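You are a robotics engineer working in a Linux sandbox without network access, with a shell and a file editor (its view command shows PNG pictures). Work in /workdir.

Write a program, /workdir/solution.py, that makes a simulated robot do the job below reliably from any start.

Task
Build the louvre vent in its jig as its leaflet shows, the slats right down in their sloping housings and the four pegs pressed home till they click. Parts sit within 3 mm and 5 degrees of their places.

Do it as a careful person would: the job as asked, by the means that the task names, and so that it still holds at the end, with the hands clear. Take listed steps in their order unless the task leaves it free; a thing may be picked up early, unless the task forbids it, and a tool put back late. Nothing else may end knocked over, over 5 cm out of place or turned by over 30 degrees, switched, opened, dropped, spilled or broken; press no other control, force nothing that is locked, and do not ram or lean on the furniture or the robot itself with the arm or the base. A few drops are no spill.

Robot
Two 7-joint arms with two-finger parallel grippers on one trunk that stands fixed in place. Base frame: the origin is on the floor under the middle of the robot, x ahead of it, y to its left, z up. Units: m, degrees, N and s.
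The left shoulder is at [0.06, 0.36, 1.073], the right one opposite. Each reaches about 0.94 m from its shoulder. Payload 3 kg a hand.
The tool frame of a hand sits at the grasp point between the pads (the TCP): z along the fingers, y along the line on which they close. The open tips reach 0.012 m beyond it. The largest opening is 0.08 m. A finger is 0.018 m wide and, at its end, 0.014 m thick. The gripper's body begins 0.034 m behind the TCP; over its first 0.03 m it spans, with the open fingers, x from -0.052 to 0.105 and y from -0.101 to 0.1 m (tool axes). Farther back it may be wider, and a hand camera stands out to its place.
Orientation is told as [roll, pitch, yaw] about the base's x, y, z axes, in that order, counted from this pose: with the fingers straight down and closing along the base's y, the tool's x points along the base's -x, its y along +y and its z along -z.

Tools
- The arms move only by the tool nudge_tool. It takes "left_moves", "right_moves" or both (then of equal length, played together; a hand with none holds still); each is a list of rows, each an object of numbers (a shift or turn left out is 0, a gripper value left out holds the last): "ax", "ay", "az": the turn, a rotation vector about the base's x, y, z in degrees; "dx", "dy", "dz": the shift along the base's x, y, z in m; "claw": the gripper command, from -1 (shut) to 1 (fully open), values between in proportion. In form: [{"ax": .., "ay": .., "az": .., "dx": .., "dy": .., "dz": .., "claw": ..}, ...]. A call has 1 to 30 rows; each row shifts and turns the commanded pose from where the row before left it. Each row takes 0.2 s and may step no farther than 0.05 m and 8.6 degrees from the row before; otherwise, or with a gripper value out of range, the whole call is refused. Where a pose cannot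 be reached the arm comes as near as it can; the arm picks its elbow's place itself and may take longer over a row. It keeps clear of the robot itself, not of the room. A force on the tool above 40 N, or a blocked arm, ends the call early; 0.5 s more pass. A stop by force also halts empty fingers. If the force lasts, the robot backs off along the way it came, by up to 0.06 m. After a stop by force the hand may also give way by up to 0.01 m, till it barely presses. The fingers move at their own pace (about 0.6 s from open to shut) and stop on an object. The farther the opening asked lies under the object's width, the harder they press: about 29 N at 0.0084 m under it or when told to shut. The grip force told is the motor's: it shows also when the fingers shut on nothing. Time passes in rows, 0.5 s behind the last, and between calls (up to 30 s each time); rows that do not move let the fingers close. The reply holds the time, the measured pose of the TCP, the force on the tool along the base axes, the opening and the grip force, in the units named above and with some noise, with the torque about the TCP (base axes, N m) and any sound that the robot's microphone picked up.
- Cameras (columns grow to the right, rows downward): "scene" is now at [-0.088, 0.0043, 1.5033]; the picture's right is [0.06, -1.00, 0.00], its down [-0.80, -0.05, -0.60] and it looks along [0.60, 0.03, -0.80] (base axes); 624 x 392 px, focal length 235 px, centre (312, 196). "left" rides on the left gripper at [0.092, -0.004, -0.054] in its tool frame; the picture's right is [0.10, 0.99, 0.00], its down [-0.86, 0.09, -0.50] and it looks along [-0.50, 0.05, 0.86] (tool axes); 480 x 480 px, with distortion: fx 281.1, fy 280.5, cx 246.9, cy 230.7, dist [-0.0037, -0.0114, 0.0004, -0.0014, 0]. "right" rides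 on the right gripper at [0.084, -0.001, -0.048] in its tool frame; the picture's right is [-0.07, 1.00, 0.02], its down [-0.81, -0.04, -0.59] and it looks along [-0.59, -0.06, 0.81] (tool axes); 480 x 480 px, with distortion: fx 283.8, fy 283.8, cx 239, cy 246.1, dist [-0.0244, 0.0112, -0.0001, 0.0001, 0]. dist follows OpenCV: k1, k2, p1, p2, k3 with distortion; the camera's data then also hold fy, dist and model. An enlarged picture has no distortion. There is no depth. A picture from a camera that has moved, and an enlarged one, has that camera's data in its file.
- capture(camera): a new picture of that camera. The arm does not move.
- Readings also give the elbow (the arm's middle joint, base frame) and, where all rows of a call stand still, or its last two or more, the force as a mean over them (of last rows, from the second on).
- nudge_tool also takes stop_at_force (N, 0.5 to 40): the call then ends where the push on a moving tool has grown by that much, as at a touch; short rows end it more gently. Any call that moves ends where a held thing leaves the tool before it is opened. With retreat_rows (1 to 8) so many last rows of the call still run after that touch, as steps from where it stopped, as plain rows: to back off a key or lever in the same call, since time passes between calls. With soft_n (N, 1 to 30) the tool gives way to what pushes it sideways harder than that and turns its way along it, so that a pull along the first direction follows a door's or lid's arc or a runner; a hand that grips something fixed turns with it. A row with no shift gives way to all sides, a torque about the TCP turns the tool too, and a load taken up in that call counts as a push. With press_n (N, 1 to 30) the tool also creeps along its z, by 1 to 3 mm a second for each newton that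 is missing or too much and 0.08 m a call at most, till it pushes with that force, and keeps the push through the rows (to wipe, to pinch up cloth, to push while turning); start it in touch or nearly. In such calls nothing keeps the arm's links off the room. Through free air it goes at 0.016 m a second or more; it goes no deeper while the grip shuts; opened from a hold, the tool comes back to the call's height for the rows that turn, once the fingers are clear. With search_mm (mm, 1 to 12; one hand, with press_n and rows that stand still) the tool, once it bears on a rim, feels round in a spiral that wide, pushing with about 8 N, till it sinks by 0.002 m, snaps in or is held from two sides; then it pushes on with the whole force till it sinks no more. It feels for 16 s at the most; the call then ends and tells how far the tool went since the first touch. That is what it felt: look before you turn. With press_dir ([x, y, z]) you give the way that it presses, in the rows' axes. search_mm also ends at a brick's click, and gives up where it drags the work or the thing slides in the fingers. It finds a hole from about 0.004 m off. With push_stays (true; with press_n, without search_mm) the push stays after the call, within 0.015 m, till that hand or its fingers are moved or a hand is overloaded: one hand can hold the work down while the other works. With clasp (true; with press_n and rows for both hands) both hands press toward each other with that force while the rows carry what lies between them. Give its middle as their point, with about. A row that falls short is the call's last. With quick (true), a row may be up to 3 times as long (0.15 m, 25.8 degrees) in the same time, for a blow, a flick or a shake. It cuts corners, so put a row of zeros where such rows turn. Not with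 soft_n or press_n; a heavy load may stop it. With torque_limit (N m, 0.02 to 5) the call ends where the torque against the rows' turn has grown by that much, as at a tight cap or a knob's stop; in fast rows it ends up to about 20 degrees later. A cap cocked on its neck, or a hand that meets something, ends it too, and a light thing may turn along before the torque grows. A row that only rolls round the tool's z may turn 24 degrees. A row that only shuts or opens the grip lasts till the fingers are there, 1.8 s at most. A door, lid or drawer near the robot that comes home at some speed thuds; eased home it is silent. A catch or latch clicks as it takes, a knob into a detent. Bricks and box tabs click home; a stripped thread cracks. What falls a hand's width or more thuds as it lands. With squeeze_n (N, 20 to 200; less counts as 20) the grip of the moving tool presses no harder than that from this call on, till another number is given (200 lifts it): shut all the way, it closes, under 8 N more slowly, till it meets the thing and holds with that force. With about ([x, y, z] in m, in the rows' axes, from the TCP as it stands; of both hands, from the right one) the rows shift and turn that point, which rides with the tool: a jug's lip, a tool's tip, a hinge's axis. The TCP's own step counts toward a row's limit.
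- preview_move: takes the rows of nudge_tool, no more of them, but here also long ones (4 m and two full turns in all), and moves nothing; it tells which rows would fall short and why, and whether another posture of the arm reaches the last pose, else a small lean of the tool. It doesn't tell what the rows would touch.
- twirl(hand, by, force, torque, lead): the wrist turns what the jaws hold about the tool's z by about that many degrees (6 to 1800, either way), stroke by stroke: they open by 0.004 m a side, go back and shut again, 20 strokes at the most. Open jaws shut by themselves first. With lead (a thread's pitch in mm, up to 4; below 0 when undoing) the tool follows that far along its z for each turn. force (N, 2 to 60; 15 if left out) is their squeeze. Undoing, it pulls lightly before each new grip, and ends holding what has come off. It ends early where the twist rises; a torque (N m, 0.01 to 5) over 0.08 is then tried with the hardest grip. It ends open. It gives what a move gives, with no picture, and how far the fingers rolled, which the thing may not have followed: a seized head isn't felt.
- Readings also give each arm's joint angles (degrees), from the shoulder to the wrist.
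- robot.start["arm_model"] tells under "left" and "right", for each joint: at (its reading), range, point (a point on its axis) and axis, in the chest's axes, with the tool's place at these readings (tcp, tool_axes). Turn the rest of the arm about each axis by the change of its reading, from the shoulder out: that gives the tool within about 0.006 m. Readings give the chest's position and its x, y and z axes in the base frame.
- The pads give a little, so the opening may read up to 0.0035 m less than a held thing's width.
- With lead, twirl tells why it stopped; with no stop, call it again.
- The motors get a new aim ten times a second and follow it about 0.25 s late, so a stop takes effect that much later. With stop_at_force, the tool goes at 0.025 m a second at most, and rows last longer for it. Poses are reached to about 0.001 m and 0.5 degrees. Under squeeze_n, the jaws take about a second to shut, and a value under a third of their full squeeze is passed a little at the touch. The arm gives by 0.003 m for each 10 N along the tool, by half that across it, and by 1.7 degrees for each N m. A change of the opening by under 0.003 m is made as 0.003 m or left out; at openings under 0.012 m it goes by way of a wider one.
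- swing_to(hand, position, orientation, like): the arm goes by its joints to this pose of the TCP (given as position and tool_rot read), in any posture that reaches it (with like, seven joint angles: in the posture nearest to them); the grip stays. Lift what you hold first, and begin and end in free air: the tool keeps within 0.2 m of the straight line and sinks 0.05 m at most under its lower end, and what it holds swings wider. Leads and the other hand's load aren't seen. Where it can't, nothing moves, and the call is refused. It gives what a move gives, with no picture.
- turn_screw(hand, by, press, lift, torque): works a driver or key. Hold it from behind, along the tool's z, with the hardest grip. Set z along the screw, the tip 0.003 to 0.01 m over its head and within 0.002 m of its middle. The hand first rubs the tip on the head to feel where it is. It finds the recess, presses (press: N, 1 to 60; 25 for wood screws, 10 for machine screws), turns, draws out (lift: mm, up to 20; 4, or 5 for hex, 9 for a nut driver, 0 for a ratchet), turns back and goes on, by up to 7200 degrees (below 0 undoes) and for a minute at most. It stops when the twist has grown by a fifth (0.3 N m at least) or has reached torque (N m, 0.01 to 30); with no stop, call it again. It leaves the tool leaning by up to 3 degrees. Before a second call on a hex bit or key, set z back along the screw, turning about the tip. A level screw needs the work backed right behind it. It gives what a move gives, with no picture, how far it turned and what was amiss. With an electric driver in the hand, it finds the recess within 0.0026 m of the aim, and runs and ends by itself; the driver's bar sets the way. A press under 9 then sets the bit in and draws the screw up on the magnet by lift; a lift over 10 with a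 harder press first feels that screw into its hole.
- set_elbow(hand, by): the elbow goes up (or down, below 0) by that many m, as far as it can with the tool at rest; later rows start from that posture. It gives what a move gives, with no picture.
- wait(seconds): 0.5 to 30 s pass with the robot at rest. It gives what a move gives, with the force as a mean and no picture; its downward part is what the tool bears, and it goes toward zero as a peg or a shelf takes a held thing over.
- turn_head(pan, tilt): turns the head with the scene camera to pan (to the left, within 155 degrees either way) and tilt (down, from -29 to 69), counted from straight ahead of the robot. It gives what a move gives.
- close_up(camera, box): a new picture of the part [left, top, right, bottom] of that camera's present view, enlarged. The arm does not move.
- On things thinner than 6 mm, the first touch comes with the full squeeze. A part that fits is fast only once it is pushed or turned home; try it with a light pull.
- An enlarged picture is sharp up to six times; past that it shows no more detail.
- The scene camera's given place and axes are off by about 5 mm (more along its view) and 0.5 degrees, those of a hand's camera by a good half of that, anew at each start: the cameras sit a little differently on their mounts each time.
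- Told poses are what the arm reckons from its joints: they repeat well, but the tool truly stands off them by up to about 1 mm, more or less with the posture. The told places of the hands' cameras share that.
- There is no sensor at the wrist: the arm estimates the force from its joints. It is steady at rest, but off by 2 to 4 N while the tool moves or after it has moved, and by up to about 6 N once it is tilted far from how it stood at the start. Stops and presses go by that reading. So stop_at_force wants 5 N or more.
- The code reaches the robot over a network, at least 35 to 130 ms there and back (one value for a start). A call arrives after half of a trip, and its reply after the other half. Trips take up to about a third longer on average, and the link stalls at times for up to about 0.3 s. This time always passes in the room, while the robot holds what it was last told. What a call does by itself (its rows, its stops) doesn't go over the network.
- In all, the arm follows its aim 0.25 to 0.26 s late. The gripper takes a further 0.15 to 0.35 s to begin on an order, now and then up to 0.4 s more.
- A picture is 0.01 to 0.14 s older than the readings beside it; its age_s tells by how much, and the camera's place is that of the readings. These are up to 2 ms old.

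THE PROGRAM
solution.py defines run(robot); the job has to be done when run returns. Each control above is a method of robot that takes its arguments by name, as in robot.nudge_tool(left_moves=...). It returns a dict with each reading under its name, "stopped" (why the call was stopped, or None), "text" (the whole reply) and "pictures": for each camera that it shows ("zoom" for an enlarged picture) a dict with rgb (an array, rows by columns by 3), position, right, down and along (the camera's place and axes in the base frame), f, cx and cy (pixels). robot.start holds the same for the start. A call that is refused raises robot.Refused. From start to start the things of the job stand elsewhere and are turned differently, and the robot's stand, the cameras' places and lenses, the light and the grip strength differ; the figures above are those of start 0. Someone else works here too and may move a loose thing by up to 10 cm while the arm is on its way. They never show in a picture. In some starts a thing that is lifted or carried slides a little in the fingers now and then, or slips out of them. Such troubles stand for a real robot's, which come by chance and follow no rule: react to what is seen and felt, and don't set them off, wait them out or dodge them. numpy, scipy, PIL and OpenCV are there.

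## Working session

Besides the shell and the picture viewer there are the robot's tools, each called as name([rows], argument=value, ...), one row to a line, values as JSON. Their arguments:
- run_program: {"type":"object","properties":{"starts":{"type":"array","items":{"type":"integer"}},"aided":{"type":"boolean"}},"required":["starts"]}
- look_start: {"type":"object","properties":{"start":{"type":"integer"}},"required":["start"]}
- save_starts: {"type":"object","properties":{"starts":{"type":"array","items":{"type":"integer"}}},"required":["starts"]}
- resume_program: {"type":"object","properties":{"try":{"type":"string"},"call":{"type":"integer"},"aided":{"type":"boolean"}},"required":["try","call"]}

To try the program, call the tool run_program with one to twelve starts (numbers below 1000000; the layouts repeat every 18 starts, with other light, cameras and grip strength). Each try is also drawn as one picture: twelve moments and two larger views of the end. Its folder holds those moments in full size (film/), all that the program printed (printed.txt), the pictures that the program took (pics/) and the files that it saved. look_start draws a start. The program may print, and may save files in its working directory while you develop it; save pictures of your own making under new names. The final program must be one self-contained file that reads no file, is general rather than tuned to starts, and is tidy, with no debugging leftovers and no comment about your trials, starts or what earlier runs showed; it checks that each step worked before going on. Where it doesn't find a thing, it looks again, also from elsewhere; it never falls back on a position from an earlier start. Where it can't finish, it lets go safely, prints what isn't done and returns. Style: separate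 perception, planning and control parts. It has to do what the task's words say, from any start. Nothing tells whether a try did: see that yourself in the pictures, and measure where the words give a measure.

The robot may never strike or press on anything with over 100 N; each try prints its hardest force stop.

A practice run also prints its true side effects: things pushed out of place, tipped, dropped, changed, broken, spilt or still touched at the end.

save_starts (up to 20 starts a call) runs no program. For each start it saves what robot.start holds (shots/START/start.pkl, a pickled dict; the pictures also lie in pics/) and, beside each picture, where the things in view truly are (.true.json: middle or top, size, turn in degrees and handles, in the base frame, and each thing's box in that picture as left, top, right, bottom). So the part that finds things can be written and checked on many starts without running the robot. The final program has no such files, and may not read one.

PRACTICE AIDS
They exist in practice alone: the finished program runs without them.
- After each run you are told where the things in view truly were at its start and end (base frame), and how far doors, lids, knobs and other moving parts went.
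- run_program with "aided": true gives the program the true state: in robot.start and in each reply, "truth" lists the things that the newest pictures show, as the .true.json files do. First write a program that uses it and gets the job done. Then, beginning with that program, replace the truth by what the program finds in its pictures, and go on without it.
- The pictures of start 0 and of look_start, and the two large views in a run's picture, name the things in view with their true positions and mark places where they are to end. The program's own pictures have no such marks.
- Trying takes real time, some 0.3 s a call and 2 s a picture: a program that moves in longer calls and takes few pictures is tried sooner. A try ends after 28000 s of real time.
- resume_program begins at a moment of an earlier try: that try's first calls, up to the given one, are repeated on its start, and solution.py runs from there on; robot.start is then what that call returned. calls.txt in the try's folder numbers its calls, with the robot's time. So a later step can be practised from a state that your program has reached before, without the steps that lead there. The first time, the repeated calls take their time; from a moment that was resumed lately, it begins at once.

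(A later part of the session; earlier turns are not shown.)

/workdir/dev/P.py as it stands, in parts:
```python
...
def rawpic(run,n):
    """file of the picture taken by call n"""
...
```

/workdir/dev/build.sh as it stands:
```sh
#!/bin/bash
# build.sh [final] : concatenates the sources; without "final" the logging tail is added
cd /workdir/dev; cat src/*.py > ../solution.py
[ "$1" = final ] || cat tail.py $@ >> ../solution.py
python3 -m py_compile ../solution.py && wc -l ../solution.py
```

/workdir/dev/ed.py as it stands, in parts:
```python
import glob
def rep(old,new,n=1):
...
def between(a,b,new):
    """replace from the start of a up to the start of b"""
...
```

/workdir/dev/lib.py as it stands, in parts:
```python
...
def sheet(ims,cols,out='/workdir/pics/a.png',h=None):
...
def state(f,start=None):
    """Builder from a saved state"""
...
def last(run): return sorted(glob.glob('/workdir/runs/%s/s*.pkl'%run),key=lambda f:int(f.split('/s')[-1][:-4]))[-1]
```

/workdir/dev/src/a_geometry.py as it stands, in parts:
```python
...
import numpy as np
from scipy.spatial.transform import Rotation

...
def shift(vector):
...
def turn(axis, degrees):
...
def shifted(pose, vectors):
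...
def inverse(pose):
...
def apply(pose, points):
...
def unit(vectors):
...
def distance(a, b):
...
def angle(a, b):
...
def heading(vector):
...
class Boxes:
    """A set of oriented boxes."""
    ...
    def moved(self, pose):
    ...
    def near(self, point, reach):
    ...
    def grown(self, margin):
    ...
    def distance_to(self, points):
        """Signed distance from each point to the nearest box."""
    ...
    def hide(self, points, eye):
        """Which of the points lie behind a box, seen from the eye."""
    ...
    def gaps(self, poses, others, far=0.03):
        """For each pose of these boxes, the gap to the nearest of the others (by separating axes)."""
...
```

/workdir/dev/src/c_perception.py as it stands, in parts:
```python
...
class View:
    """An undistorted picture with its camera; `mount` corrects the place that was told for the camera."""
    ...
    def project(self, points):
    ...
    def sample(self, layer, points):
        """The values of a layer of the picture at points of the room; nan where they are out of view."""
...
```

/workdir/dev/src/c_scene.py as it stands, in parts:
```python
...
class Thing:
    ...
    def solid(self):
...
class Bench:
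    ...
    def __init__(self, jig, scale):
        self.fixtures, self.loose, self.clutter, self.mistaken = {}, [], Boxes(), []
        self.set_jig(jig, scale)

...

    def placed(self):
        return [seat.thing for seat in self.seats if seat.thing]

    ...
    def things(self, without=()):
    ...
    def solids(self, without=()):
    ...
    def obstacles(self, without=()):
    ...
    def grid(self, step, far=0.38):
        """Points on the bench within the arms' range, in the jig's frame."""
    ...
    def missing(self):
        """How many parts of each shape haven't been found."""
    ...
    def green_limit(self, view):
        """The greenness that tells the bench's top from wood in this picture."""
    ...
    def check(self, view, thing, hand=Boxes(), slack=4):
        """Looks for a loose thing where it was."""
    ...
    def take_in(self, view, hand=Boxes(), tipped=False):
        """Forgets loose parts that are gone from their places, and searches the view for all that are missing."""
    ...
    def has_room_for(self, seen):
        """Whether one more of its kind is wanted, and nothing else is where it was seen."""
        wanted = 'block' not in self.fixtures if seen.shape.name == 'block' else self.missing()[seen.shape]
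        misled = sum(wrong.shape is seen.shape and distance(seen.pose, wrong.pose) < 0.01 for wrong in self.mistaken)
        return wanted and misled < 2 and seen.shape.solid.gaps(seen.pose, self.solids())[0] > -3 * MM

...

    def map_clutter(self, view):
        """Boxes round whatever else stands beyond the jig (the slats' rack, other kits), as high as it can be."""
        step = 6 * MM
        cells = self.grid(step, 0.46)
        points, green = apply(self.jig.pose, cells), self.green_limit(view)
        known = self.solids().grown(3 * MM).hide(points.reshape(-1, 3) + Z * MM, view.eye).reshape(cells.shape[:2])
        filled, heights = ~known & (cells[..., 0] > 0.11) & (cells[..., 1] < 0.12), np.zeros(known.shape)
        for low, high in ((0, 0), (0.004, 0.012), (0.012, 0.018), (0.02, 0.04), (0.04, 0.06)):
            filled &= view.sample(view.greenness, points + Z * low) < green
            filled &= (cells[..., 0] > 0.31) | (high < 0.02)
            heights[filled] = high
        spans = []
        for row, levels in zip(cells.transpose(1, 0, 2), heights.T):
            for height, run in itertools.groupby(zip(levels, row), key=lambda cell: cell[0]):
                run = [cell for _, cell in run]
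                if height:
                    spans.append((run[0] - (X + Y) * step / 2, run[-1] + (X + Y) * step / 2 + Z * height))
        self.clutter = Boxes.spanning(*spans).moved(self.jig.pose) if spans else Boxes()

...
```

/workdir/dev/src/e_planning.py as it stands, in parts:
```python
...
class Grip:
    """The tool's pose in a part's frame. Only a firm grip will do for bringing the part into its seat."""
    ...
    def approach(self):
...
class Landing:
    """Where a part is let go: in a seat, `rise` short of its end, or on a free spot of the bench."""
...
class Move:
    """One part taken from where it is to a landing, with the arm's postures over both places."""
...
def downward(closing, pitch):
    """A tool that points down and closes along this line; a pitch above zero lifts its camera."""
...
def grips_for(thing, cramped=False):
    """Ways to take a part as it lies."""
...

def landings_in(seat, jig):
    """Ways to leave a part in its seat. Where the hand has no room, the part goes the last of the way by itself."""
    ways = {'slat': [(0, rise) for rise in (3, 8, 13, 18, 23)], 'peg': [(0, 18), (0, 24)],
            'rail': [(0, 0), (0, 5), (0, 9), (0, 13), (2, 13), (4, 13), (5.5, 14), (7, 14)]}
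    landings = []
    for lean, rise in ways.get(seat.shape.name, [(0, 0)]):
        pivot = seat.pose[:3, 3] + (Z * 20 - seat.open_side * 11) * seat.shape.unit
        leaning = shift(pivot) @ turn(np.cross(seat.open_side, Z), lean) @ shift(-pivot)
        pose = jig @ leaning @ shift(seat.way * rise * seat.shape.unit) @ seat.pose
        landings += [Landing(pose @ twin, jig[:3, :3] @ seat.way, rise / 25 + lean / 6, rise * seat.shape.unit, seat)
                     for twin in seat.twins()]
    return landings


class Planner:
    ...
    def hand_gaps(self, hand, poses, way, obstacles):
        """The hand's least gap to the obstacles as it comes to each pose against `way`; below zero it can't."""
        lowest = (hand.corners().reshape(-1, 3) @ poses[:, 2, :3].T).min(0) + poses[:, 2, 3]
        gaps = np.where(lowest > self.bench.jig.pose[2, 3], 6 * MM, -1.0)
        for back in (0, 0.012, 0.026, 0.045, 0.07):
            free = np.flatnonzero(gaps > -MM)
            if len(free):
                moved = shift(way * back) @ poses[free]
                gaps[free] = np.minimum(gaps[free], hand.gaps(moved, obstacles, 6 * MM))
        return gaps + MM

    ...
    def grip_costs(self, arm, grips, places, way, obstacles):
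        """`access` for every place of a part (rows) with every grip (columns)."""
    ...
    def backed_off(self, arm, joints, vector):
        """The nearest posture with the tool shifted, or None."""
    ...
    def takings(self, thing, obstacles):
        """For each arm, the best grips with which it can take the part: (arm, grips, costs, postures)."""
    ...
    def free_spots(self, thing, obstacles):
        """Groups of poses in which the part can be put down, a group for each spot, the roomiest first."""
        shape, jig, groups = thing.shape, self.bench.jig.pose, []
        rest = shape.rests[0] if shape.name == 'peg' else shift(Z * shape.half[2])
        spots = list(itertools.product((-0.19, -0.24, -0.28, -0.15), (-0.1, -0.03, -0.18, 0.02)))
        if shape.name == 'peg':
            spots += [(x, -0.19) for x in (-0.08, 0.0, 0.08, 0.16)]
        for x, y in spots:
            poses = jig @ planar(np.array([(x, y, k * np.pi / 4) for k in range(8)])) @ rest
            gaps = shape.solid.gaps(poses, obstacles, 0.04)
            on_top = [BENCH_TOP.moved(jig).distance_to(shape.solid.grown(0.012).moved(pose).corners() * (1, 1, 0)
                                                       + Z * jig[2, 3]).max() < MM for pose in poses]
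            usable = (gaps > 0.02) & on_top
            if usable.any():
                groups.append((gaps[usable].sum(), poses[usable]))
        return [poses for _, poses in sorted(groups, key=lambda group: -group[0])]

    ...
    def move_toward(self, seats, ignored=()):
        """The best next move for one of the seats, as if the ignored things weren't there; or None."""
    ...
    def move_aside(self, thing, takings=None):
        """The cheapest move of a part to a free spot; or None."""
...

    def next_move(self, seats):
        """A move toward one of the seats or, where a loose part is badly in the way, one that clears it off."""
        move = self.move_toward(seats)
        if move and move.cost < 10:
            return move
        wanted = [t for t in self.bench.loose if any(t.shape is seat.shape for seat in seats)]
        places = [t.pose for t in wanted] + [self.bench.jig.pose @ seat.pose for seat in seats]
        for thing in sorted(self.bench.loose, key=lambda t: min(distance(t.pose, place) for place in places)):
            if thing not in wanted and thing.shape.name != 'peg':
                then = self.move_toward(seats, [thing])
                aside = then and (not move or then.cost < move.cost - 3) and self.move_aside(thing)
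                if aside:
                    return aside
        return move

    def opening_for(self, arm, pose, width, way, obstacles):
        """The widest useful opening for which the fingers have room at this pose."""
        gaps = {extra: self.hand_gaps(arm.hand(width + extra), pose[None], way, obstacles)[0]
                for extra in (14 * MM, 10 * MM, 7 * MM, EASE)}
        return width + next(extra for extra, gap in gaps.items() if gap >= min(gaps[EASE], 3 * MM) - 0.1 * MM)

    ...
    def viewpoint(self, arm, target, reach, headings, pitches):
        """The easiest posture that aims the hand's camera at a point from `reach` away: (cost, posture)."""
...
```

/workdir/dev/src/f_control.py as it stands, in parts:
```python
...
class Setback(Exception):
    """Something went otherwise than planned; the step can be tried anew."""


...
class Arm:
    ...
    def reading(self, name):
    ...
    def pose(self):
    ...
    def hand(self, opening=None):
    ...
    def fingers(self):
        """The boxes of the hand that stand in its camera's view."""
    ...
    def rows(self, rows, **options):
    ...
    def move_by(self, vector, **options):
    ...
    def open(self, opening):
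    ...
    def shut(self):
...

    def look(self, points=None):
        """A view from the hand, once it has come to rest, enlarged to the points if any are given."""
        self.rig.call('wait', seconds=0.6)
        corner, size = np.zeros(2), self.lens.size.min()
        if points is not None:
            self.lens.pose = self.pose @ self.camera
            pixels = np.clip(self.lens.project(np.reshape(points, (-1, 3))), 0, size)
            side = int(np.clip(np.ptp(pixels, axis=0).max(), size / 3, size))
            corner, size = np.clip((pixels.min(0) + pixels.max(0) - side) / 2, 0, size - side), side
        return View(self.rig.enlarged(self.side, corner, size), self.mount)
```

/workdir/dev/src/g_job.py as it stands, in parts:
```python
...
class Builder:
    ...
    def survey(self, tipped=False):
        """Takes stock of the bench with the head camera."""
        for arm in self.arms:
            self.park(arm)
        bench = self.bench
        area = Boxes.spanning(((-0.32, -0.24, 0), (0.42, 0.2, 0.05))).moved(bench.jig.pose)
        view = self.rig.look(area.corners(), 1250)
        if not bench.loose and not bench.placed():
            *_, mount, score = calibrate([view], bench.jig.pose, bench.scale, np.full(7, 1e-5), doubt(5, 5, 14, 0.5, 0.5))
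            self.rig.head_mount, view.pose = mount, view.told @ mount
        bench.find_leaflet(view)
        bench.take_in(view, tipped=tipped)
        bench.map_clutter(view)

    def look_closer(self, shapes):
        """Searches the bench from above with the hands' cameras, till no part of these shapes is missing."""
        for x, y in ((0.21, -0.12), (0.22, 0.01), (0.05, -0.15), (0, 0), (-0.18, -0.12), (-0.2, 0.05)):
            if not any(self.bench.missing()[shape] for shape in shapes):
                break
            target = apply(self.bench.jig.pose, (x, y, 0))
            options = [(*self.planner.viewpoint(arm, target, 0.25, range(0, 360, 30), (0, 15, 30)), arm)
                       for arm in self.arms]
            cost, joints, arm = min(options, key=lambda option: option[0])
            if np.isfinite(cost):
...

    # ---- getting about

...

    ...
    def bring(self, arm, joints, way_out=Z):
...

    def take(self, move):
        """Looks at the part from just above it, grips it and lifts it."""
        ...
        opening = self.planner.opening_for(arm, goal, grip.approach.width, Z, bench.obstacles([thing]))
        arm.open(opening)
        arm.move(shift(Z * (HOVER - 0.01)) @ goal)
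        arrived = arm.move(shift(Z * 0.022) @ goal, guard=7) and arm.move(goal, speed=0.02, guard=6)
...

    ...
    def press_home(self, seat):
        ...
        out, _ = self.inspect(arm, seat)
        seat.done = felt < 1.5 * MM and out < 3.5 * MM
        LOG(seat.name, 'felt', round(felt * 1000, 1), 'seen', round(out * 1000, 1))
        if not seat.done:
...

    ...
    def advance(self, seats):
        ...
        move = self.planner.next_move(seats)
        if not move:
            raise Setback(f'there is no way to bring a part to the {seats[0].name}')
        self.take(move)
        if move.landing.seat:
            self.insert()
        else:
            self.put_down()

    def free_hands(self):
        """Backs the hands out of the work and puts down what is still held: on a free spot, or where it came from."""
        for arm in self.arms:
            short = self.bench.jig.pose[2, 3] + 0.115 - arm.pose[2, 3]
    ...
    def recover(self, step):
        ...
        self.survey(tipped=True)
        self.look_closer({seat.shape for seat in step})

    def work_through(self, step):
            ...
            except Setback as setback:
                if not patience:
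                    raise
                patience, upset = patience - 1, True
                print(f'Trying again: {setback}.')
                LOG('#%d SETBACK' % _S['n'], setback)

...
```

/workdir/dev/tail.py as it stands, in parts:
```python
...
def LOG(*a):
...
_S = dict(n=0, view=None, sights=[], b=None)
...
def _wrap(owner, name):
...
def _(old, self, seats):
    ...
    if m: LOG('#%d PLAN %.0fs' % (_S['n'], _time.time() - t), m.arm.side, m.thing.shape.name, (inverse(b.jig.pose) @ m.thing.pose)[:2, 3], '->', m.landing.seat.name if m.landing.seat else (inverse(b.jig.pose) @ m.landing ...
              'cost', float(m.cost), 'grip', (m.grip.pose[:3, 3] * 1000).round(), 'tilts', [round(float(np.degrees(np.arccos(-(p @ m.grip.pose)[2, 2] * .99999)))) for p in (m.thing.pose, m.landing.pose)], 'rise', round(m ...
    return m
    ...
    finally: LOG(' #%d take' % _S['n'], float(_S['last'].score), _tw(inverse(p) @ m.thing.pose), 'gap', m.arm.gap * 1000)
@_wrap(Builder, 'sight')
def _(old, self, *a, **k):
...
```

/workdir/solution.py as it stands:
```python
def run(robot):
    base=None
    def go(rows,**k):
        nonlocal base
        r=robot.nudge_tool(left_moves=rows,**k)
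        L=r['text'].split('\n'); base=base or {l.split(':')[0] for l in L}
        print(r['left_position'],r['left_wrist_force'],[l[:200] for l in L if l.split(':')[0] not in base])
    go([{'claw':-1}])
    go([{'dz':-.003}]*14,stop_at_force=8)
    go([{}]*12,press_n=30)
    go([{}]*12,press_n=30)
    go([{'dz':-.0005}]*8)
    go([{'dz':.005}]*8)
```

```bash
cd /workdir/dev; python3 - <<'E'
from ed import *
rep("np.where(lowest > self.bench.jig.pose[2, 3], 6 * MM, -1.0)","np.where(lowest > self.bench.jig.pose[2, 3] - 2 * MM, 6 * MM, -1.0)")
E
cat > /tmp/g.py <<'E'
ims=[]
for s in (6,13,2,4,8):
    b=state(last('019_start%d'%s));B=b.bench;P=b.planner;H=inverse(B.jig.pose)
    c=B.clutter.moved(H);B.clutter=B.clutter[(c.poses[:,0,3]>.3)|(c.poses[:,1,3]>-.08)]
    for t in B.loose:
        if t.shape.name!='peg':continue
        t0=time.time();ob=B.obstacles([t]);T=P.takings(t,ob);o=[]
        for arm,G,C,J in T:
            g=G[0];gap=P.hand_gaps(arm.hand(g.approach.width+EASE),(t.pose@g.approach.pose)[None],Z,ob)[0]
            o.append('%s n%d c%.1f w%d at%s skew%d gap%.1f'%(arm.side[0],len(G),C[0],g.width*1000,(g.pose[:3,3]*1000).round(),angle(g.pose,g.approach.pose),gap*1000-1))
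        G=grips_for(t,True);n=sum(P.hand_gaps(b.arms[1].hand(g.approach.width+EASE),(t.pose@g.approach.pose)[None],Z,ob.near(t.pose[:3,3],.15))[0]>0 for g in G) if not T else ''
        print(s,t.shape.name,((H@t.pose)[:2,3]*1000).round(),'near %.1f'%(1000*t.shape.solid.gaps(t.pose,ob)[0]),o,n)
E
./R < /tmp/g.py
```

```text
6 peg [165. -70.] near 8.7 [] 0
6 peg [ 285. -139.] near 7.0 ['r n7 c5.6 w8 at[-12.   0. -21.] skew18 gap1.2'] 
13 peg [ 199. -140.] near 8.9 ['l n4 c10.4 w14 at[-8.  0. 20.] skew34 gap0.7', 'r n8 c6.2 w14 at[-7.  0. 20.] skew34 gap0.7'] 
2 peg [ 169. -136.] near 6.1 ['l n23 c3.7 w51 at[-7. -1.  1.] skew0 gap4.2', 'r n6 c7.2 w51 at[-8. -6.  1.] skew0 gap1.2'] 
4 peg [ 253. -137.] near 5.9 [] 0
4 peg [-152.  112.] near 6.3 [] 0
4 peg [ 364. -144.] near -0.4 [] 0
8 peg [ 303. -200.] near 30.0 ['r n70 c2.4 w47 at[-8.  1.  1.] skew0 gap6.0'] 
8 peg [361. -46.] near 2.1 [] 0
8 peg [ 173. -217.] near 30.0 ['r n16 c0.3 w13 at[-6. -0. 17.] skew0 gap6.0'] 
8 peg [ 300. -134.] near 4.0 ['r n3 c4.7 w7 at[-10.   0.   1.] skew0 gap0.1'] 
```

```bash
cd /workdir/dev; ./R <<'E'
run='../runs/019_start4';b=state(last('019_start4'));B=b.bench
ims=[]
for n in (526,529):
    p=pic(rawpic(run,n));arm=min(b.arms,key=lambda a:abs(a.lens.f-p['f']));v=View(p,arm.mount);print(apply(inverse(B.jig.pose),v.eye))
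    row=[]
    for h in (.012,.025,.035,.045):
        g=np.stack(np.meshgrid(np.arange(.28,.46,.0006),np.arange(.12,-.19,-.0006),h),-1)[:,:,0]
        q=v.project(apply(B.jig.pose,g)).astype(np.float32)
        row.append(cv2.remap(v.image,q,None,cv2.INTER_LINEAR))
    ims.append(row)
out=[]
for a,c in zip(*ims):
    e=cv2.Canny(c.astype(np.uint8),25,50);a=(a*1.3).clip(0,255).astype(np.uint8)[...,::-1].copy();a[e>0]=(255,255,0);out.append(a)
sheet(out,4)
E
```

```text
[0.199 0.026 0.202]
[ 0.074 -0.001  0.202]
```

View /workdir/pics/a.png

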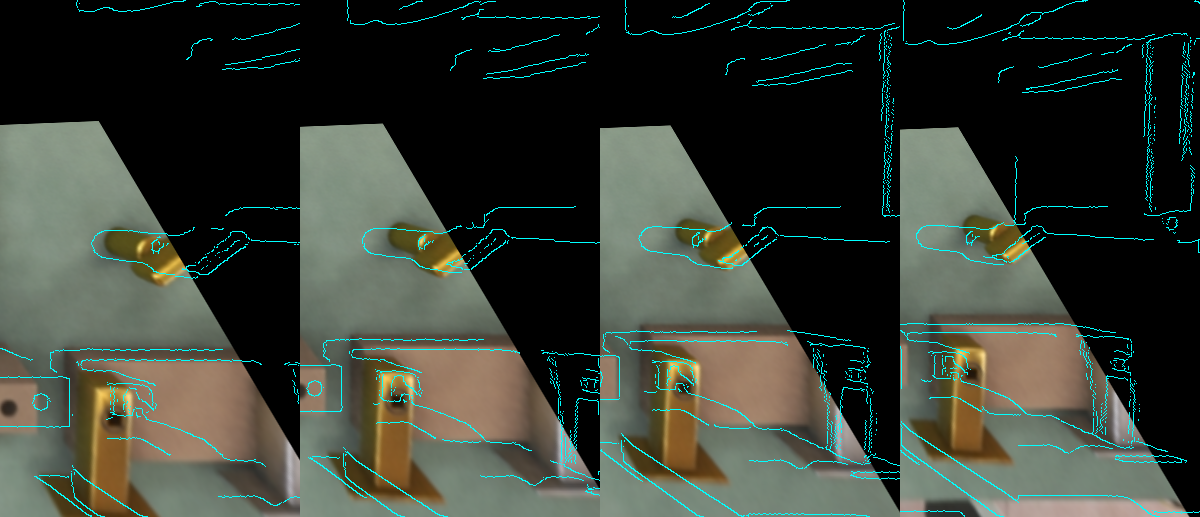

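```bash
cd /workdir/dev; python3 - <<'E'
from ed import *
between("    def map_clutter(self","        spans = []\n",'''    def map_clutter(self, view, hand=Boxes(), anew=False):
        """Boxes round whatever else stands beyond the jig (the slats' rack, another kit). Each view pares them down."""
        step = 6 * MM
        cells = self.grid(step, 0.46)
        (x, y, _), points, green = cells.transpose(2, 0, 1), apply(self.jig.pose, cells), self.green_limit(view)
        known = sum((t.solid.grown((12 if t.shape.name == 'block' else 3) * MM) for t in self.things()), hand)
        ground = view.sample(view.greenness, points)
        ground[known.hide(points.reshape(-1, 3) + Z * MM, view.eye).reshape(x.shape)] = np.nan
        filled, broad = (binary_opening((ground < green) & (x > 0.11) & (y < 0.12), np.ones((n, n))) for n in (2, 7))
        ceiling = np.where(x < 0.31, 0.018, np.where(binary_dilation(broad, iterations=2) & (y < -0.06), 0.04, 0.056))
        heights = ground * 0
        for level in np.arange(0.004, 0.05, 0.008):
            heights[filled & ~(view.sample(view.greenness, points + Z * level) > green)] = level + 0.012
        self.relief = np.fmin(np.minimum(heights, ceiling), np.nan if anew else self.relief)
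''')
rep("zip(cells.transpose(1, 0, 2), heights.T)","zip(cells.transpose(1, 0, 2), np.nan_to_num(self.relief).T)")
rep("        self.fixtures, self.loose, self.clutter, self.mistaken = {}, [], Boxes(), []\n","        self.fixtures, self.loose, self.mistaken = {}, [], []\n        self.clutter, self.relief = Boxes(), np.nan\n")
rep("        bench.map_clutter(view)\n","        bench.map_clutter(view, anew=True)\n")
rep("""        return wanted and misled < 2 and seen.shape.solid.gaps(seen.pose, self.solids())[0] > -3 * MM""",
"""        holders = [self.fixtures.get('block')] if seen.shape.name == 'peg' and seen.pose[2, 2] > 0.9 else []
        return wanted and misled < 2 and seen.shape.solid.gaps(seen.pose, self.solids(holders))[0] > -3 * MM""")
rep("""    def placed(self):""","""    def parts_for(self, seats):
        return [thing for thing in self.loose if any(thing.shape is seat.shape for seat in seats)]

    def bears(self, shape, pose):
        \"\"\"Whether a part at this pose is well within the bench's top.\"\"\"
        corners = shape.solid.grown(0.012).moved(inverse(self.jig.pose) @ pose).corners()
        return BENCH_TOP.distance_to(corners * (1, 1, 0)).max() < MM

    def placed(self):""")
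between("            on_top = [BENCH_TOP","            if usable.any():","""            usable = (gaps > 0.02) & [self.bench.bears(shape, pose) for pose in poses]
""")
rep("""        spots = list(itertools.product((-0.19, -0.24, -0.28, -0.15), (-0.1, -0.03, -0.18, 0.02)))
        if shape.name == 'peg':
            spots += [(x, -0.19) for x in (-0.08, 0.0, 0.08, 0.16)]
""","""        spots = list(itertools.product((-0.19, -0.24, -0.28, -0.15), (-0.1, -0.03, -0.18, 0.02)))
        if shape.name == 'peg':
            spots = [(x, y) for x, y in spots if x > -0.27 and y > -0.15] + [(x, -0.175) for x in (0.13, 0.19, 0.25)]
""")
rep('''def landings_in(''','''def touches_for(thing):
    """Ways to set the shut fingertips on top of a lying part."""
    shape, axes, middle = thing.shape, thing.pose[:3, :3].T, thing.pose[:3, 3]
    along = axes[shape.half.argmax()]
    if shape.name == 'peg':
        spots, radius, pitches = [middle + along * 17.5 * shape.unit], 7 * shape.unit, (-22, -11, 0, 11, 22)
    else:
        top = middle + Z * (np.abs(axes[:, 2]) @ shape.half)
        spots, radius, pitches = [top + along * offset for offset in (-0.04, 0, 0.04)], 0, (-11, 0, 11)
    touches = []
    for spot, degrees, pitch, aside in itertools.product(spots, range(0, 360, 30), pitches, (-5, 0, 5)):
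        tool = shift(spot) @ downward(turn(Z, heading(along) + degrees)[:3, 0], pitch)
        tool = tool @ shift(X * aside * MM - Z * (TIP + radius))
        touches.append(Grip(inverse(thing.pose) @ tool, 0.0, (pitch / 20) ** 2 + abs(aside) / 8, False))
    return touches


def landings_in(''')
between("    def next_move(self","    def opening_for(",'''    def drag(self, thing):
        """A move without a grip: the fingertips draw the part lengthwise to where it can be taken. Or None."""
        obstacles, touches, options = self.bench.obstacles([thing]), touches_for(thing), []
        along = thing.pose[:3, thing.shape.half.argmax()]
        for sign in (1, -1) if abs(along[2]) < 0.3 else ():
            path = shifted(thing.pose, np.outer(np.arange(12) * 0.01 * sign, unit(along * (1, 1, 0))))
            gaps = thing.shape.solid.gaps(shift(Z * 3 * MM) @ path, obstacles)
            free = (gaps > min(gaps[0] - 2 * MM, 2 * MM)) & [self.bench.bears(thing.shape, pose) for pose in path]
            path = path[:1 + np.cumprod(free[1:]).sum()]
            later = np.full(len(path), np.inf)
            for k in range(len(path) - 1, 0, -2):
                later[k] = min((costs[0] for _, _, costs, _ in self.takings(Thing(thing.shape, path[k]), obstacles)),
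                               default=np.inf) + k / 5
            for arm in self.arms:
                costs, joints = self.grip_costs(arm, touches, path, Z, obstacles)
                costs = np.maximum.accumulate(costs) + [touch.cost for touch in touches] + later[:, None]
                k, i = np.unravel_index(costs.argmin(), costs.shape)
                over = self.backed_off(arm, joints[0, i], Z * HOVER) if np.isfinite(costs[k, i]) else None
                if over is not None:
                    options.append(Move(costs[k, i], arm, thing, touches[i], Landing(path[k], Z, later[k]), over, over))
        return min(options, key=lambda m: m.cost, default=None)

    def next_move(self, seats):
        """A move toward one of the seats or, where there is no good one, a move that makes room for it."""
        move, wanted = self.move_toward(seats), self.bench.parts_for(seats)
        if move and move.cost < 10:
            return move
        places = [t.pose for t in wanted] + [self.bench.jig.pose @ seat.pose for seat in seats]
        for thing in sorted(self.bench.loose, key=lambda t: min(distance(t.pose, place) for place in places)):
            if thing not in wanted and thing.shape.name != 'peg':
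                then = self.move_toward(seats, [thing])
                aside = then and (not move or then.cost < move.cost - 3) and self.move_aside(thing)
                if aside:
                    return aside
        return move or min(filter(None, map(self.drag, wanted)), key=lambda m: m.cost, default=None)

''')
between("    def look_closer(self","    # ---- getting about",'''    def look_over(self, target):
        """Takes stock of the bench round a point, from above, with the hand that gets there more easily."""
        options = [(*self.planner.viewpoint(arm, target, 0.25, range(0, 360, 30), (0, 15, 30)), arm) for arm in self.arms]
        cost, joints, arm = min(options, key=lambda option: option[0])
        if np.isfinite(cost):
            arm.open(WIDE)
            self.bring(arm, joints)
            view = arm.look()
            self.bench.take_in(view, arm.fingers(), tipped=True)
            self.bench.map_clutter(view, arm.fingers())

    def look_closer(self, seats):
        """Searches the bench with the hands' cameras, till no part for these seats is missing."""
        for x, y in ((0.21, -0.12), (0.22, 0.01), (0.05, -0.15), (0, 0), (-0.18, -0.12), (-0.2, 0.05)):
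            if any(self.bench.missing()[seat.shape] for seat in seats):
                self.look_over(apply(self.bench.jig.pose, (x, y, 0)))

''')
rep("self.look_closer({seat.shape for seat in step})","self.look_closer(step)",2)
between("    def take(self","        arm.open(opening)\n        arm.move(shift(Z * (HOVER",'''    def come_over(self, move):
        """Looks at the part from just above it. Returns the tool pose to come down to."""
        arm, thing, bench = move.arm, move.thing, self.bench
        self.bring(arm, move.over_part)
        arm.open(WIDE)
        seen = bench.check(arm.look(thing.solid.grown(0.025).corners()), thing, arm.fingers(), 6)
        if seen.score < 0.6:
            bench.loose.remove(thing)
            bench.mistaken.append(thing)
            raise Setback(f'the {thing.shape.name} is not where it was seen')
        thing.pose = seen.pose
        return thing.pose @ move.grip.approach.pose

    def drag(self, move):
        """Draws a part along the bench under the shut fingertips."""
        arm, stroke = move.arm, (move.landing.pose - move.thing.pose)[:3, 3]
        goal = self.come_over(move)
        arm.shut()
        arm.move(shift(Z * 8 * MM) @ goal, guard=7)
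        if arm.move(shift(-Z * 5 * MM) @ goal, speed=0.008, guard=5) or distance(arm.pose, goal) > 4 * MM:
            raise Setback(f'the fingertips did not come to rest on the {move.thing.shape.name}')
        arm.wipe(stroke, 6)
        arm.move_by(Z * HOVER)
        move.thing.pose = shift(stroke) @ move.thing.pose

    def take(self, move):
        """Grips a part and lifts it."""
        arm, thing, grip, bench = move.arm, move.thing, move.grip, self.bench
        goal = self.come_over(move)
        opening = self.planner.opening_for(arm, goal, grip.approach.width, Z, bench.obstacles([thing]))
''')
rep('''    def look(self, points=None):''','''    def wipe(self, stroke, force):
        """Moves level while it bears down."""
        count = int(np.linalg.norm(stroke) / (4 * MM)) + 1
        self.rows([{'dx': stroke[0] / count, 'dy': stroke[1] / count}] * count, press_n=force, press_dir=[0, 0, -1])

    def look(self, points=None):''')
rep("""        if not move:
            raise Setback(f'there is no way to bring a part to the {seats[0].name}')
        self.take(move)
""","""        if not move:
            for thing in self.bench.parts_for(seats):
                self.look_over(thing.pose[:3, 3])
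            self.look_closer(seats)
            move = self.planner.next_move(seats)
        if not move:
            raise Setback(f'there is no way to bring a part to the {seats[0].name}', weight=4)
        if not move.grip.width:
            return self.drag(move)
        self.take(move)
""")
rep('''    """Something went otherwise than planned; the step can be tried anew."""
''','''    """Something went otherwise than planned. The greater its weight, the less a new try promises."""

    def __init__(self, message, weight=1):
        super().__init__(message)
        self.weight = weight
''')
rep("""                if not patience:
                    raise
                patience, upset = patience - 1, True
""","""                patience, upset = patience - setback.weight, True
                if patience < 0:
                    raise
""")
rep("from scipy.spatial.transform","from scipy.ndimage import binary_dilation, binary_opening\nfrom scipy.spatial.transform")
rep("        seat.done = felt < 1.5 * MM and out < 3.5 * MM\n","        seat.done = felt < (2.5 if self.rig.clicks > clicks else 1.5) * MM and out < 3.5 * MM\n")
E
cat > /tmp/g.py <<'E'
ims=[]
for s in (6,13,2,4,8):
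    b=state(last('019_start%d'%s));B=b.bench;P=b.planner;H=inverse(B.jig.pose)
    c=B.clutter.moved(H);B.clutter=B.clutter[((c.poses[:,0,3]>.3)|(c.poses[:,1,3]>-.08))&(c.halves[:,1]>.004)]
    B.clutter.halves[:,2]=np.minimum(B.clutter.halves[:,2],np.where(B.clutter.moved(H).poses[:,1,3]<-.06,.02,.028));B.clutter.poses[:,2,3]=B.jig.pose[2,3]+B.clutter.halves[:,2]
    for t in B.loose:
        if t.shape.name!='peg':continue
        t0=time.time();ob=B.obstacles([t]);T=P.takings(t,ob);o=[]
        for arm,G,C,J in T:
            g=G[0];gap=P.hand_gaps(arm.hand(g.approach.width+EASE),(t.pose@g.approach.pose)[None],Z,ob)[0]
            o.append('%s n%d c%.1f w%d skew%d gap%.1f'%(arm.side[0],len(G),C[0],g.width*1000,angle(g.pose,g.approach.pose),gap*1000-1))
        m=P.drag(t)
        print(s,t.shape.name,((H@t.pose)[:2,3]*1000).round(),o,m and ('drag',round(m.cost,1),round(m.landing.cost,1),((H@m.landing.pose)[:2,3]*1000).round()),'%.1fs'%(time.time()-t0))
E
./R < /tmp/g.py | sed 's/np.float64//g; s/array//'
```

```text
6 peg [165. -70.] [] ('drag', (4.6), (3.6), ([126., -61.])) 1.0s
6 peg [ 285. -139.] ['r n8 c5.6 w8 skew18 gap1.2'] None 2.4s
13 peg [ 199. -140.] ['l n4 c10.4 w14 skew34 gap0.7', 'r n8 c6.2 w14 skew34 gap0.7'] ('drag', (3.9), (3.2), ([ 151., -157.])) 2.3s
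2 peg [ 169. -136.] ['l n23 c3.7 w51 skew0 gap4.2', 'r n6 c7.2 w51 skew0 gap1.2'] ('drag', (3.6), (3.5), ([ 179., -138.])) 2.7s
4 peg [ 253. -137.] ['r n2 c12.4 w48 skew0 gap0.2'] ('drag', (8.7), (6.5), ([ 271., -145.])) 1.5s
4 peg [-152.  112.] [] ('drag', (4.6), (3.5), ([-182.,  116.])) 0.9s
4 peg [ 364. -144.] [] None 1.4s
8 peg [ 303. -200.] ['r n13 c0.5 w13 skew0 gap4.4'] ('drag', (1.1), (1.1), ([ 299., -191.])) 0.6s
8 peg [361. -46.] ['r n4 c2.3 w13 skew0 gap2.5'] ('drag', (1.2), (0.9), ([332., -52.])) 3.3s
8 peg [ 173. -217.] ['r n16 c0.3 w13 skew0 gap6.0'] None 0.2s
8 peg [ 300. -134.] ['r n11 c1.9 w7 skew0 gap4.4'] ('drag', (2.7), (2.7), ([ 290., -134.])) 1.9s
```

```bash
cd /workdir/dev; python3 - <<'E'
from ed import *
rep("""        along = thing.pose[:3, thing.shape.half.argmax()]
        for sign""","""        along = thing.pose[:3, thing.shape.half.argmax()]

        def taking_cost(pose):
            return min((costs[0] for _, _, costs, _ in self.takings(Thing(thing.shape, pose), obstacles)), default=np.inf)

        worthwhile = taking_cost(thing.pose) - 1
        for sign""")
rep("""                later[k] = min((costs[0] for _, _, costs, _ in self.takings(Thing(thing.shape, path[k]), obstacles)),
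                               default=np.inf) + k / 5
""","""                later[k] = taking_cost(path[k]) + k / 8
""")
rep("if np.isfinite(costs[k, i]) else None","if costs[k, i] < worthwhile else None")
rep("Landing(path[k], Z, later[k])","Landing(path[k], Z)")
rep("return move or min(filter(None, map(self.drag, wanted)), key=lambda m: m.cost, default=None)","return min(filter(None, map(self.drag, wanted)), key=lambda m: m.cost, default=move)")
rep("""'grip', (m.grip.pose[:3, 3] * 1000).round(),""","""'grip', (m.grip.pose[:3, 3] * 1000).round(), 'w%d s%d' % (m.grip.width * 1000, angle(m.grip.pose, m.grip.approach.pose)),""")
rep("""@_wrap(Builder, 'sight')""","""@_wrap(Arm, 'wipe')
def _(old, self, *a):
    p = self.pose; old(self, *a); LOG(' #%d wipe' % _S['n'], a[0] * 1000, (self.pose - p)[:3, 3] * 1000, self.reading('wrist_force'))
@_wrap(Builder, 'sight')""")
E
./build.sh
```

```text
2079 ../solution.py
```

run_program(starts=[0,1,3,4,5,6], aided=true)

```text
start 0: the program ran to its end; ended at 6 s after 4 calls; force stops 0; side effects: none; picture: runs/022_start0/film.png
truly, at the start (base frame, m): left stile middle [0.363, 0.069, 0.738], turned -18.0 degrees; lapped rail middle [0.387, -0.118, 0.738], turned -5.0 degrees; right stile middle [0.282, 0.158, 0.738], turned -4.0 degrees; lapped rail middle [0.784, 0.027, 0.738], turned -179.0 degrees; cedar slat middle [0.781, 0.088, 0.742], turned 7.0 degrees; cedar slat middle [0.78, 0.127, 0.742], turned 4.0 degrees; cedar slat middle [0.776, 0.155, 0.742], turned 4.0 degrees; cedar slat middle [0.773, 0.198, 0.742], turned 4.0 degrees; oak peg middle [0.562, -0.076, 0.724], turned -112.0 degrees; oak peg middle [0.744, -0.072, 0.724], turned -97.0 degrees; oak peg middle [0.818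, -0.034, 0.724], turned 103.0 degrees; oak peg middle [0.843, -0.099, 0.724], turned -110.0 degrees; louvre vent leaflet middle [0.551, 0.309, 0.854], turned 4.0 degrees; manifold leaflet middle [0.537, 0.531, 0.854], turned -176.0 degrees
truly, at the end (base frame, m): left stile middle [0.363, 0.069, 0.738], turned -18.0 degrees; lapped rail middle [0.387, -0.118, 0.738], turned -5.0 degrees; right stile middle [0.282, 0.158, 0.738], turned -4.0 degrees; lapped rail middle [0.784, 0.027, 0.738], turned -179.0 degrees; cedar slat middle [0.781, 0.088, 0.742], turned 7.0 degrees; cedar slat middle [0.78, 0.127, 0.742], turned 4.0 degrees; cedar slat middle [0.776, 0.155, 0.742], turned 4.0 degrees; cedar slat middle [0.773, 0.198, 0.742], turned 4.0 degrees; oak peg middle [0.562, -0.076, 0.724], turned -112.0 degrees; oak peg middle [0.744, -0.072, 0.724], turned -97.0 degrees; oak peg middle [0.818, -0.034, 0.724], turned 103.0 degrees; oak peg middle [0.843, -0.099, 0.724], turned -110.0 degrees; louvre vent leaflet middle [0.551, 0.309, 0.854], turned 4.0 degrees
Stopped: the left arm was stopped on its way: stopped (left hand): the arm was blocked; the commanded pose is now the measured one.
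Not done: left stile, right stile, slat 4, slat 3, slat 2, slat 1, back rail, front rail, back right peg, back left peg, front right peg, front left peg.

start 1: the program ran to its end; ended at 139 s after 113 calls; force stops 0; side effects: none; picture: runs/022_start1/film.png
truly, at the start (base frame, m): left stile middle [0.62, -0.001, 0.736], turned -99.0 degrees; lapped rail middle [0.444, -0.05, 0.736], turned -18.0 degrees; right stile middle [0.298, 0.12, 0.736], turned 7.0 degrees; lapped rail middle [0.364, 0.121, 0.736], turned -84.0 degrees; cedar slat middle [0.787, 0.155, 0.74], turned 9.0 degrees; cedar slat middle [0.781, 0.199, 0.74], turned 9.0 degrees; cedar slat middle [0.774, 0.243, 0.74], turned 9.0 degrees; cedar slat middle [0.767, 0.287, 0.74], turned 9.0 degrees; oak peg middle [0.703, 0.035, 0.722], turned -23.0 degrees; oak peg middle [0.711, 0.104, 0.722], turned -70.0 degrees; oak peg middle [0.847, 0.063, 0.722], turned 31.0 degrees; oak peg middle [0.873, 0.132, 0.722], turned 125.0 degrees; louvre vent leaflet middle [0.536, 0.376, 0.85], turned 9.0 degrees; manifold leaflet middle [0.502, 0.596, 0.85], turned -171.0 degrees
truly, at the end (base frame, m): left stile middle [0.62, -0.001, 0.736], turned -99.0 degrees; lapped rail middle [0.444, -0.05, 0.736], turned -18.0 degrees; right stile middle [0.298, 0.12, 0.736], turned 7.0 degrees; lapped rail middle [0.364, 0.121, 0.736], turned -84.0 degrees; cedar slat middle [0.787, 0.155, 0.74], turned 9.0 degrees; cedar slat middle [0.781, 0.199, 0.74], turned 9.0 degrees; cedar slat middle [0.774, 0.243, 0.74], turned 9.0 degrees; cedar slat middle [0.767, 0.287, 0.74], turned 9.0 degrees; oak peg middle [0.703, 0.035, 0.722], turned -23.0 degrees; oak peg middle [0.711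, 0.104, 0.722], turned -70.0 degrees; oak peg middle [0.847, 0.063, 0.722], turned 31.0 degrees; oak peg middle [0.873, 0.132, 0.722], turned 125.0 degrees; louvre vent leaflet middle [0.536, 0.376, 0.85], turned 9.0 degrees
Trying again: the left arm was stopped on its way: stopped (left hand): the arm was blocked; the commanded pose is now the measured one.
Trying again: the left arm was stopped on its way: stopped (left hand): the arm was blocked (forearm on something outside); the commanded pose is now the measured one.
Trying again: the left arm was stopped on its way: stopped (left hand): the arm was blocked (forearm on something outside); the commanded pose is now the measured one.
Trying again: the left arm was stopped on its way: stopped (left hand): the arm was blocked (forearm on something outside); the commanded pose is now the measured one.
Trying again: the left arm was stopped on its way: stopped (left hand): the arm was blocked; the commanded pose is now the measured one.
Trying again: the left arm was stopped on its way: stopped (left hand): the arm was blocked; the commanded pose is now the measured one.
Trying again: the left arm was stopped on its way: stopped (left hand): the arm was blocked; the commanded pose is now the measured one.
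Trying again: the left arm was stopped on its way: stopped (left hand): the arm was blocked; the commanded pose is now the measured one.
Stopped: the left arm was stopped on its way: stopped (left hand): the arm was blocked; the commanded pose is now the measured one.
Not done: left stile, right stile, slat 4, slat 3, slat 2, slat 1, back rail, front rail, back right peg, back left peg, front right peg, front left peg.

start 3: the program ran to its end; ended at 965 s after 634 calls; force stops 1, the hardest at 40 N; side effects: none; picture: runs/022_start3/film.png
truly, at the start (base frame, m): left stile middle [0.485, 0.095, 0.733], turned -71.0 degrees; lapped rail middle [0.45, 0.202, 0.733], turned -102.0 degrees; right stile middle [0.311, 0.325, 0.733], turned 10.0 degrees; lapped rail middle [0.65, 0.154, 0.734], turned -122.0 degrees; cedar slat middle [0.812, 0.319, 0.737], turned 11.0 degrees; cedar slat middle [0.803, 0.377, 0.737], turned 13.0 degrees; cedar slat middle [0.795, 0.403, 0.737], turned 11.0 degrees; cedar slat middle [0.79, 0.428, 0.737], turned 12.0 degrees; oak peg middle [0.776, 0.194, 0.719], turned -71.0 degrees; oak peg middle [0.723, 0.285, 0.719], turned 5.0 degrees; oak peg middle [0.881, 0.186, 0.719], turned -99.0 degrees; oak peg middle [0.887, 0.307, 0.719], turned 153.0 degrees; louvre vent leaflet middle [0.551, 0.525, 0.836], turned 11.0 degrees
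truly, at the end (base frame, m): left stile middle [0.526, 0.297, 0.745], turned 11.0 degrees; lapped rail middle [0.577, 0.399, 0.745], turned 11.0 degrees; right stile middle [0.663, 0.324, 0.745], turned 11.0 degrees; lapped rail middle [0.612, 0.223, 0.745], turned -169.0 degrees; cedar slat middle [0.584, 0.359, 0.748], turned 11.0 degrees; cedar slat middle [0.591, 0.327, 0.748], turned 11.0 degrees; cedar slat middle [0.604, 0.262, 0.748], turned 11.0 degrees; cedar slat middle [0.597, 0.294, 0.748], turned 11.0 degrees; oak peg middle [0.645, 0.412, 0.754], turned -30.0 degrees; oak peg middle [0.509, 0.385, 0.754], turned -148.0 degrees; oak peg middle [0.68, 0.237, 0.754], turned 99.0 degrees; oak peg middle [0.544, 0.209, 0.754], turned -54.0 degrees
Trying again: the fingers met something on their way to the slat.
The louvre vent is built.

start 4: the program ran to its end; ended at 828 s after 567 calls; force stops 0; side effects: none; picture: runs/022_start4/film.png
truly, at the start (base frame, m): left stile middle [0.378, 0.127, 0.738], turned -9.0 degrees; lapped rail middle [0.448, -0.069, 0.738], turned 174.0 degrees; right stile middle [0.279, 0.167, 0.738], turned -166.0 degrees; lapped rail middle [0.446, 0.05, 0.738], turned 90.0 degrees; cedar slat middle [0.784, 0.06, 0.737], turned -1.0 degrees; cedar slat middle [0.782, 0.122, 0.742], turned -2.0 degrees; cedar slat middle [0.783, 0.164, 0.742], turned -2.0 degrees; cedar slat middle [0.781, 0.191, 0.742], turned -1.0 degrees; oak peg middle [0.615, -0.068, 0.724], turned -38.0 degrees; oak peg middle [0.721, 0.01, 0.745], turned 127.0 degrees; oak peg middle [0.696, -0.081, 0.724], turned -56.0 degrees; oak peg middle [0.816, -0.024, 0.724], turned -141.0 degrees; louvre vent leaflet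 middle [0.572, 0.338, 0.853], turned -2.0 degrees; manifold leaflet middle [0.579, 0.56, 0.853], turned 178.0 degrees
truly, at the end (base frame, m): left stile middle [0.499, 0.121, 0.75], turned -2.0 degrees; lapped rail middle [0.569, 0.206, 0.75], turned 178.0 degrees; right stile middle [0.634, 0.117, 0.75], turned -1.0 degrees; lapped rail middle [0.564, 0.032, 0.75], turned 178.0 degrees; cedar slat middle [0.567, 0.135, 0.753], turned -2.0 degrees; cedar slat middle [0.568, 0.167, 0.753], turned -2.0 degrees; cedar slat middle [0.566, 0.103, 0.753], turned -2.0 degrees; cedar slat middle [0.566, 0.071, 0.753], turned 178.0 degrees; oak peg middle [0.501, 0.208, 0.759], turned -175.0 degrees; oak peg middle [0.632, 0.03, 0.759], turned -85.0 degrees; oak peg middle [0.496, 0.034, 0.759], turned 7.0 degrees; louvre vent leaflet middle [0.572, 0.338, 0.853], turned -2.0 degrees
The louvre vent is built.

start 5: the program ran to its end; ended at 22 s after 10 calls; force stops 0; side effects: none; picture: runs/022_start5/film.png
truly, at the start (base frame, m): left stile middle [0.393, 0.102, 0.746], turned 9.0 degrees; lapped rail middle [0.504, -0.048, 0.746], turned 21.0 degrees; right stile middle [0.323, 0.043, 0.746], turned -165.0 degrees; lapped rail middle [0.669, -0.044, 0.747], turned -52.0 degrees; cedar slat middle [0.778, 0.117, 0.75], turned 7.0 degrees; cedar slat middle [0.773, 0.161, 0.75], turned 7.0 degrees; cedar slat middle [0.767, 0.204, 0.75], turned 7.0 degrees; cedar slat middle [0.761, 0.247, 0.75], turned 7.0 degrees; oak peg middle [0.756, -0.029, 0.732], turned 160.0 degrees; oak peg middle [0.835, -0.009, 0.732], turned 166.0 degrees; oak peg middle [0.849, 0.029, 0.732], turned 4.0 degrees; oak peg middle [0.882, 0.14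, 0.732], turned -98.0 degrees; louvre vent leaflet middle [0.541, 0.344, 0.861], turned 8.0 degrees; manifold leaflet middle [0.503, 0.562, 0.861], turned -173.0 degrees
truly, at the end (base frame, m): left stile middle [0.393, 0.102, 0.746], turned 9.0 degrees; lapped rail middle [0.504, -0.048, 0.746], turned 21.0 degrees; right stile middle [0.323, 0.043, 0.746], turned -165.0 degrees; lapped rail middle [0.669, -0.044, 0.747], turned -52.0 degrees; cedar slat middle [0.778, 0.117, 0.75], turned 7.0 degrees; cedar slat middle [0.773, 0.161, 0.75], turned 7.0 degrees; cedar slat middle [0.767, 0.204, 0.75], turned 7.0 degrees; cedar slat middle [0.761, 0.247, 0.75], turned 7.0 degrees; oak peg middle [0.756, -0.029, 0.732], turned 160.0 degrees; oak peg middle [0.835, -0.009, 0.732], turned 166.0 degrees; oak peg middle [0.849, 0.029, 0.732], turned 4.0 degrees; oak peg middle [0.882, 0.14, 0.732], turned -98.0 degrees; louvre vent leaflet middle [0.541, 0.344, 0.861], turned 8.0 degrees
Stopped: the left arm was stopped on its way: stopped (left hand): the arm was blocked (forearm on something outside); the commanded pose is now the measured one.
Not done: left stile, right stile, slat 4, slat 3, slat 2, slat 1, back rail, front rail, back right peg, back left peg, front right peg, front left peg.

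start 6: the program ran to its end; ended at 894 s after 609 calls; force stops 1, the hardest at 40 N; side effects: none; picture: runs/022_start6/film.png
truly, at the start (base frame, m): left stile middle [0.413, 0.106, 0.736], turned -26.0 degrees; lapped rail middle [0.4, -0.08, 0.736], turned 11.0 degrees; right stile middle [0.308, 0.181, 0.736], turned 0.0 degrees; lapped rail middle [0.622, -0.091, 0.736], turned 4.0 degrees; cedar slat middle [0.793, 0.052, 0.739], turned -4.0 degrees; cedar slat middle [0.801, 0.112, 0.739], turned -6.0 degrees; cedar slat middle [0.799, 0.139, 0.739], turned -4.0 degrees; cedar slat middle [0.801, 0.183, 0.739], turned -4.0 degrees; oak peg middle [0.741, 0.021, 0.721], turned 163.0 degrees; oak peg middle [0.786, -0.064, 0.721], turned 79.0 degrees; oak peg middle [0.819, -0.107, 0.721], turned 32.0 degrees; oak peg middle [0.856, -0.056, 0.721], turned -148.0 degrees; louvre vent leaflet middle [0.595, 0.32, 0.849], turned -4.0 degrees; manifold leaflet middle [0.609, 0.542, 0.849], turned 176.0 degrees
truly, at the end (base frame, m): left stile middle [0.51, 0.106, 0.748], turned -4.0 degrees; lapped rail middle [0.575, 0.011, 0.748], turned -4.0 degrees; right stile middle [0.651, 0.097, 0.748], turned -4.0 degrees; lapped rail middle [0.587, 0.192, 0.748], turned -4.0 degrees; cedar slat middle [0.584, 0.152, 0.75], turned -4.0 degrees; cedar slat middle [0.581, 0.118, 0.75], turned -4.0 degrees; cedar slat middle [0.579, 0.085, 0.75], turned -4.0 degrees; cedar slat middle [0.576, 0.051, 0.75], turned 176.0 degrees; oak peg middle [0.645, 0.007, 0.757], turned -83.0 degrees; oak peg middle [0.516, 0.197, 0.757], turned -154.0 degrees; oak peg middle [0.656, 0.188, 0.757], turned -164.0 degrees; oak peg middle [0.862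, -0.059, 0.721], turned -179.0 degrees
Trying again: the slat did not come up freely.
Trying again: the fingers did not get the peg.
Trying again: the fingers did not get the peg.
Trying again: there is no way to bring a part to the front left peg.
Trying again: there is no way to bring a part to the front left peg.
Stopped: there is no way to bring a part to the front left peg.
Not done: front left peg.
```

```bash
cd /workdir; for s in 0 5; do cat runs/022_start$s/calls.txt | tail -4; dev/L $s; done; dev/L 1 | head -24; ls runs/022_start5 runs/022_start5/film
```

```text
1 2.8 s nudge_tool
2 2.9 s close_up
3 4.2 s close_up
4 6.1 s swing_to
/workdir/runs/022_start0
   #4 swing_to ft hand): the arm was blocked; the commanded pose is now th []
end 7s real
7 14.8 s wait
8 14.9 s close_up
9 16.8 s swing_to
10 21.6 s swing_to
/workdir/runs/022_start5
   #9 swing_to ft hand): the arm was blocked (forearm on something outside []
   #9 swing off [41 23 -13 130 -3 22 -126] [28 -3 -3 144 -5 16 -169]
end 17s real
/workdir/runs/022_start1
calibrate 6 [569.3 159.8 716.5 0 0 8.8] 1.03 mount [1 0.5 -0.2 -0.1 0 -0.1] 0.83
calibrate 6 [569.2 159.9 715.9 0 0 8.7] 1.03 mount [-1.5 1.6 7 0 0 0.2] 0.83
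calibrate 1 [569.3 159.8 716.5 0 0 8.8] 1.03 mount [3.8 -0.2 4.7 -0.6 0 -0.6] 0.86
#47 take_in 8s missing {'peg': 1}
#47 PLAN 0s left left stile [0.03 -0.17] -> left stile cost 0.63 grip [0 0 13] w22 s0 tilts [0 0] rise 0
   #48 swing_to ft hand): the arm was blocked; the commanded pose is now th []
   #48 swing off [32 40 1 100 -1 41 -156] [14 0 -2 109 -2 70 -55]
 #48 take 0.79 [0 0 0 0 0 0] gap 80.1
#48 SETBACK the left arm was stopped on its way: stopped (left hand): the arm was blocked; the commanded pose is now the measured one
#55 take_in 7s missing {'peg': 1}
#55 PLAN 0s left left stile [0.03 -0.17] -> left stile cost 0.63 grip [0 0 13] w22 s0 tilts [0 0] rise 0
   #56 swing_to ft hand): the arm was blocked (forearm on something outside []
   #56 swing off [32 40 1 100 -1 41 -156] [13 0 -2 110 -2 70 -52]
 #56 take 0.6 [0 0 0 0 0 0] gap 80.1
#56 SETBACK the left arm was stopped on its way: stopped (left hand): the arm was blocked (forearm on something outside); the commanded pose is now the measured one
#63 take_in 8s missing {}
#63 PLAN 0s left left stile [0.03 -0.17] -> left stile cost 0.63 grip [0 0 13] w22 s0 tilts [0 0] rise 0
   #64 swing_to ft hand): the arm was blocked (forearm on something outside []
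   #64 swing off [32 40 1 100 -1 41 -156] [12 1 -2 108 -2 71 -52]
 #64 take 0.27 [0 0 0 0 0 0] gap 80.1
#64 SETBACK the left arm was stopped on its way: stopped (left hand): the arm was blocked (forearm on something outside); the commanded pose is now the measured one
#71 take_in 0s missing {}
#71 PLAN 0s left left stile [0.03 -0.17] -> left stile cost 0.63 grip [0 0 13] w22 s0 tilts [0 0] rise 0
runs/022_start5:
calls.txt
film
film.png
log.txt
pics
printed.txt
solution.py
truth.jsonl
v002.jpg
v003.jpg

runs/022_start5/film:
00_0s.png
01_0s.png
02_6s.png
03_6s.png
04_6s.png
05_13s.png
06_13s.png
07_22s.png
08_22s.png
09_22s.png
10_22s.png
11_22s.png
```

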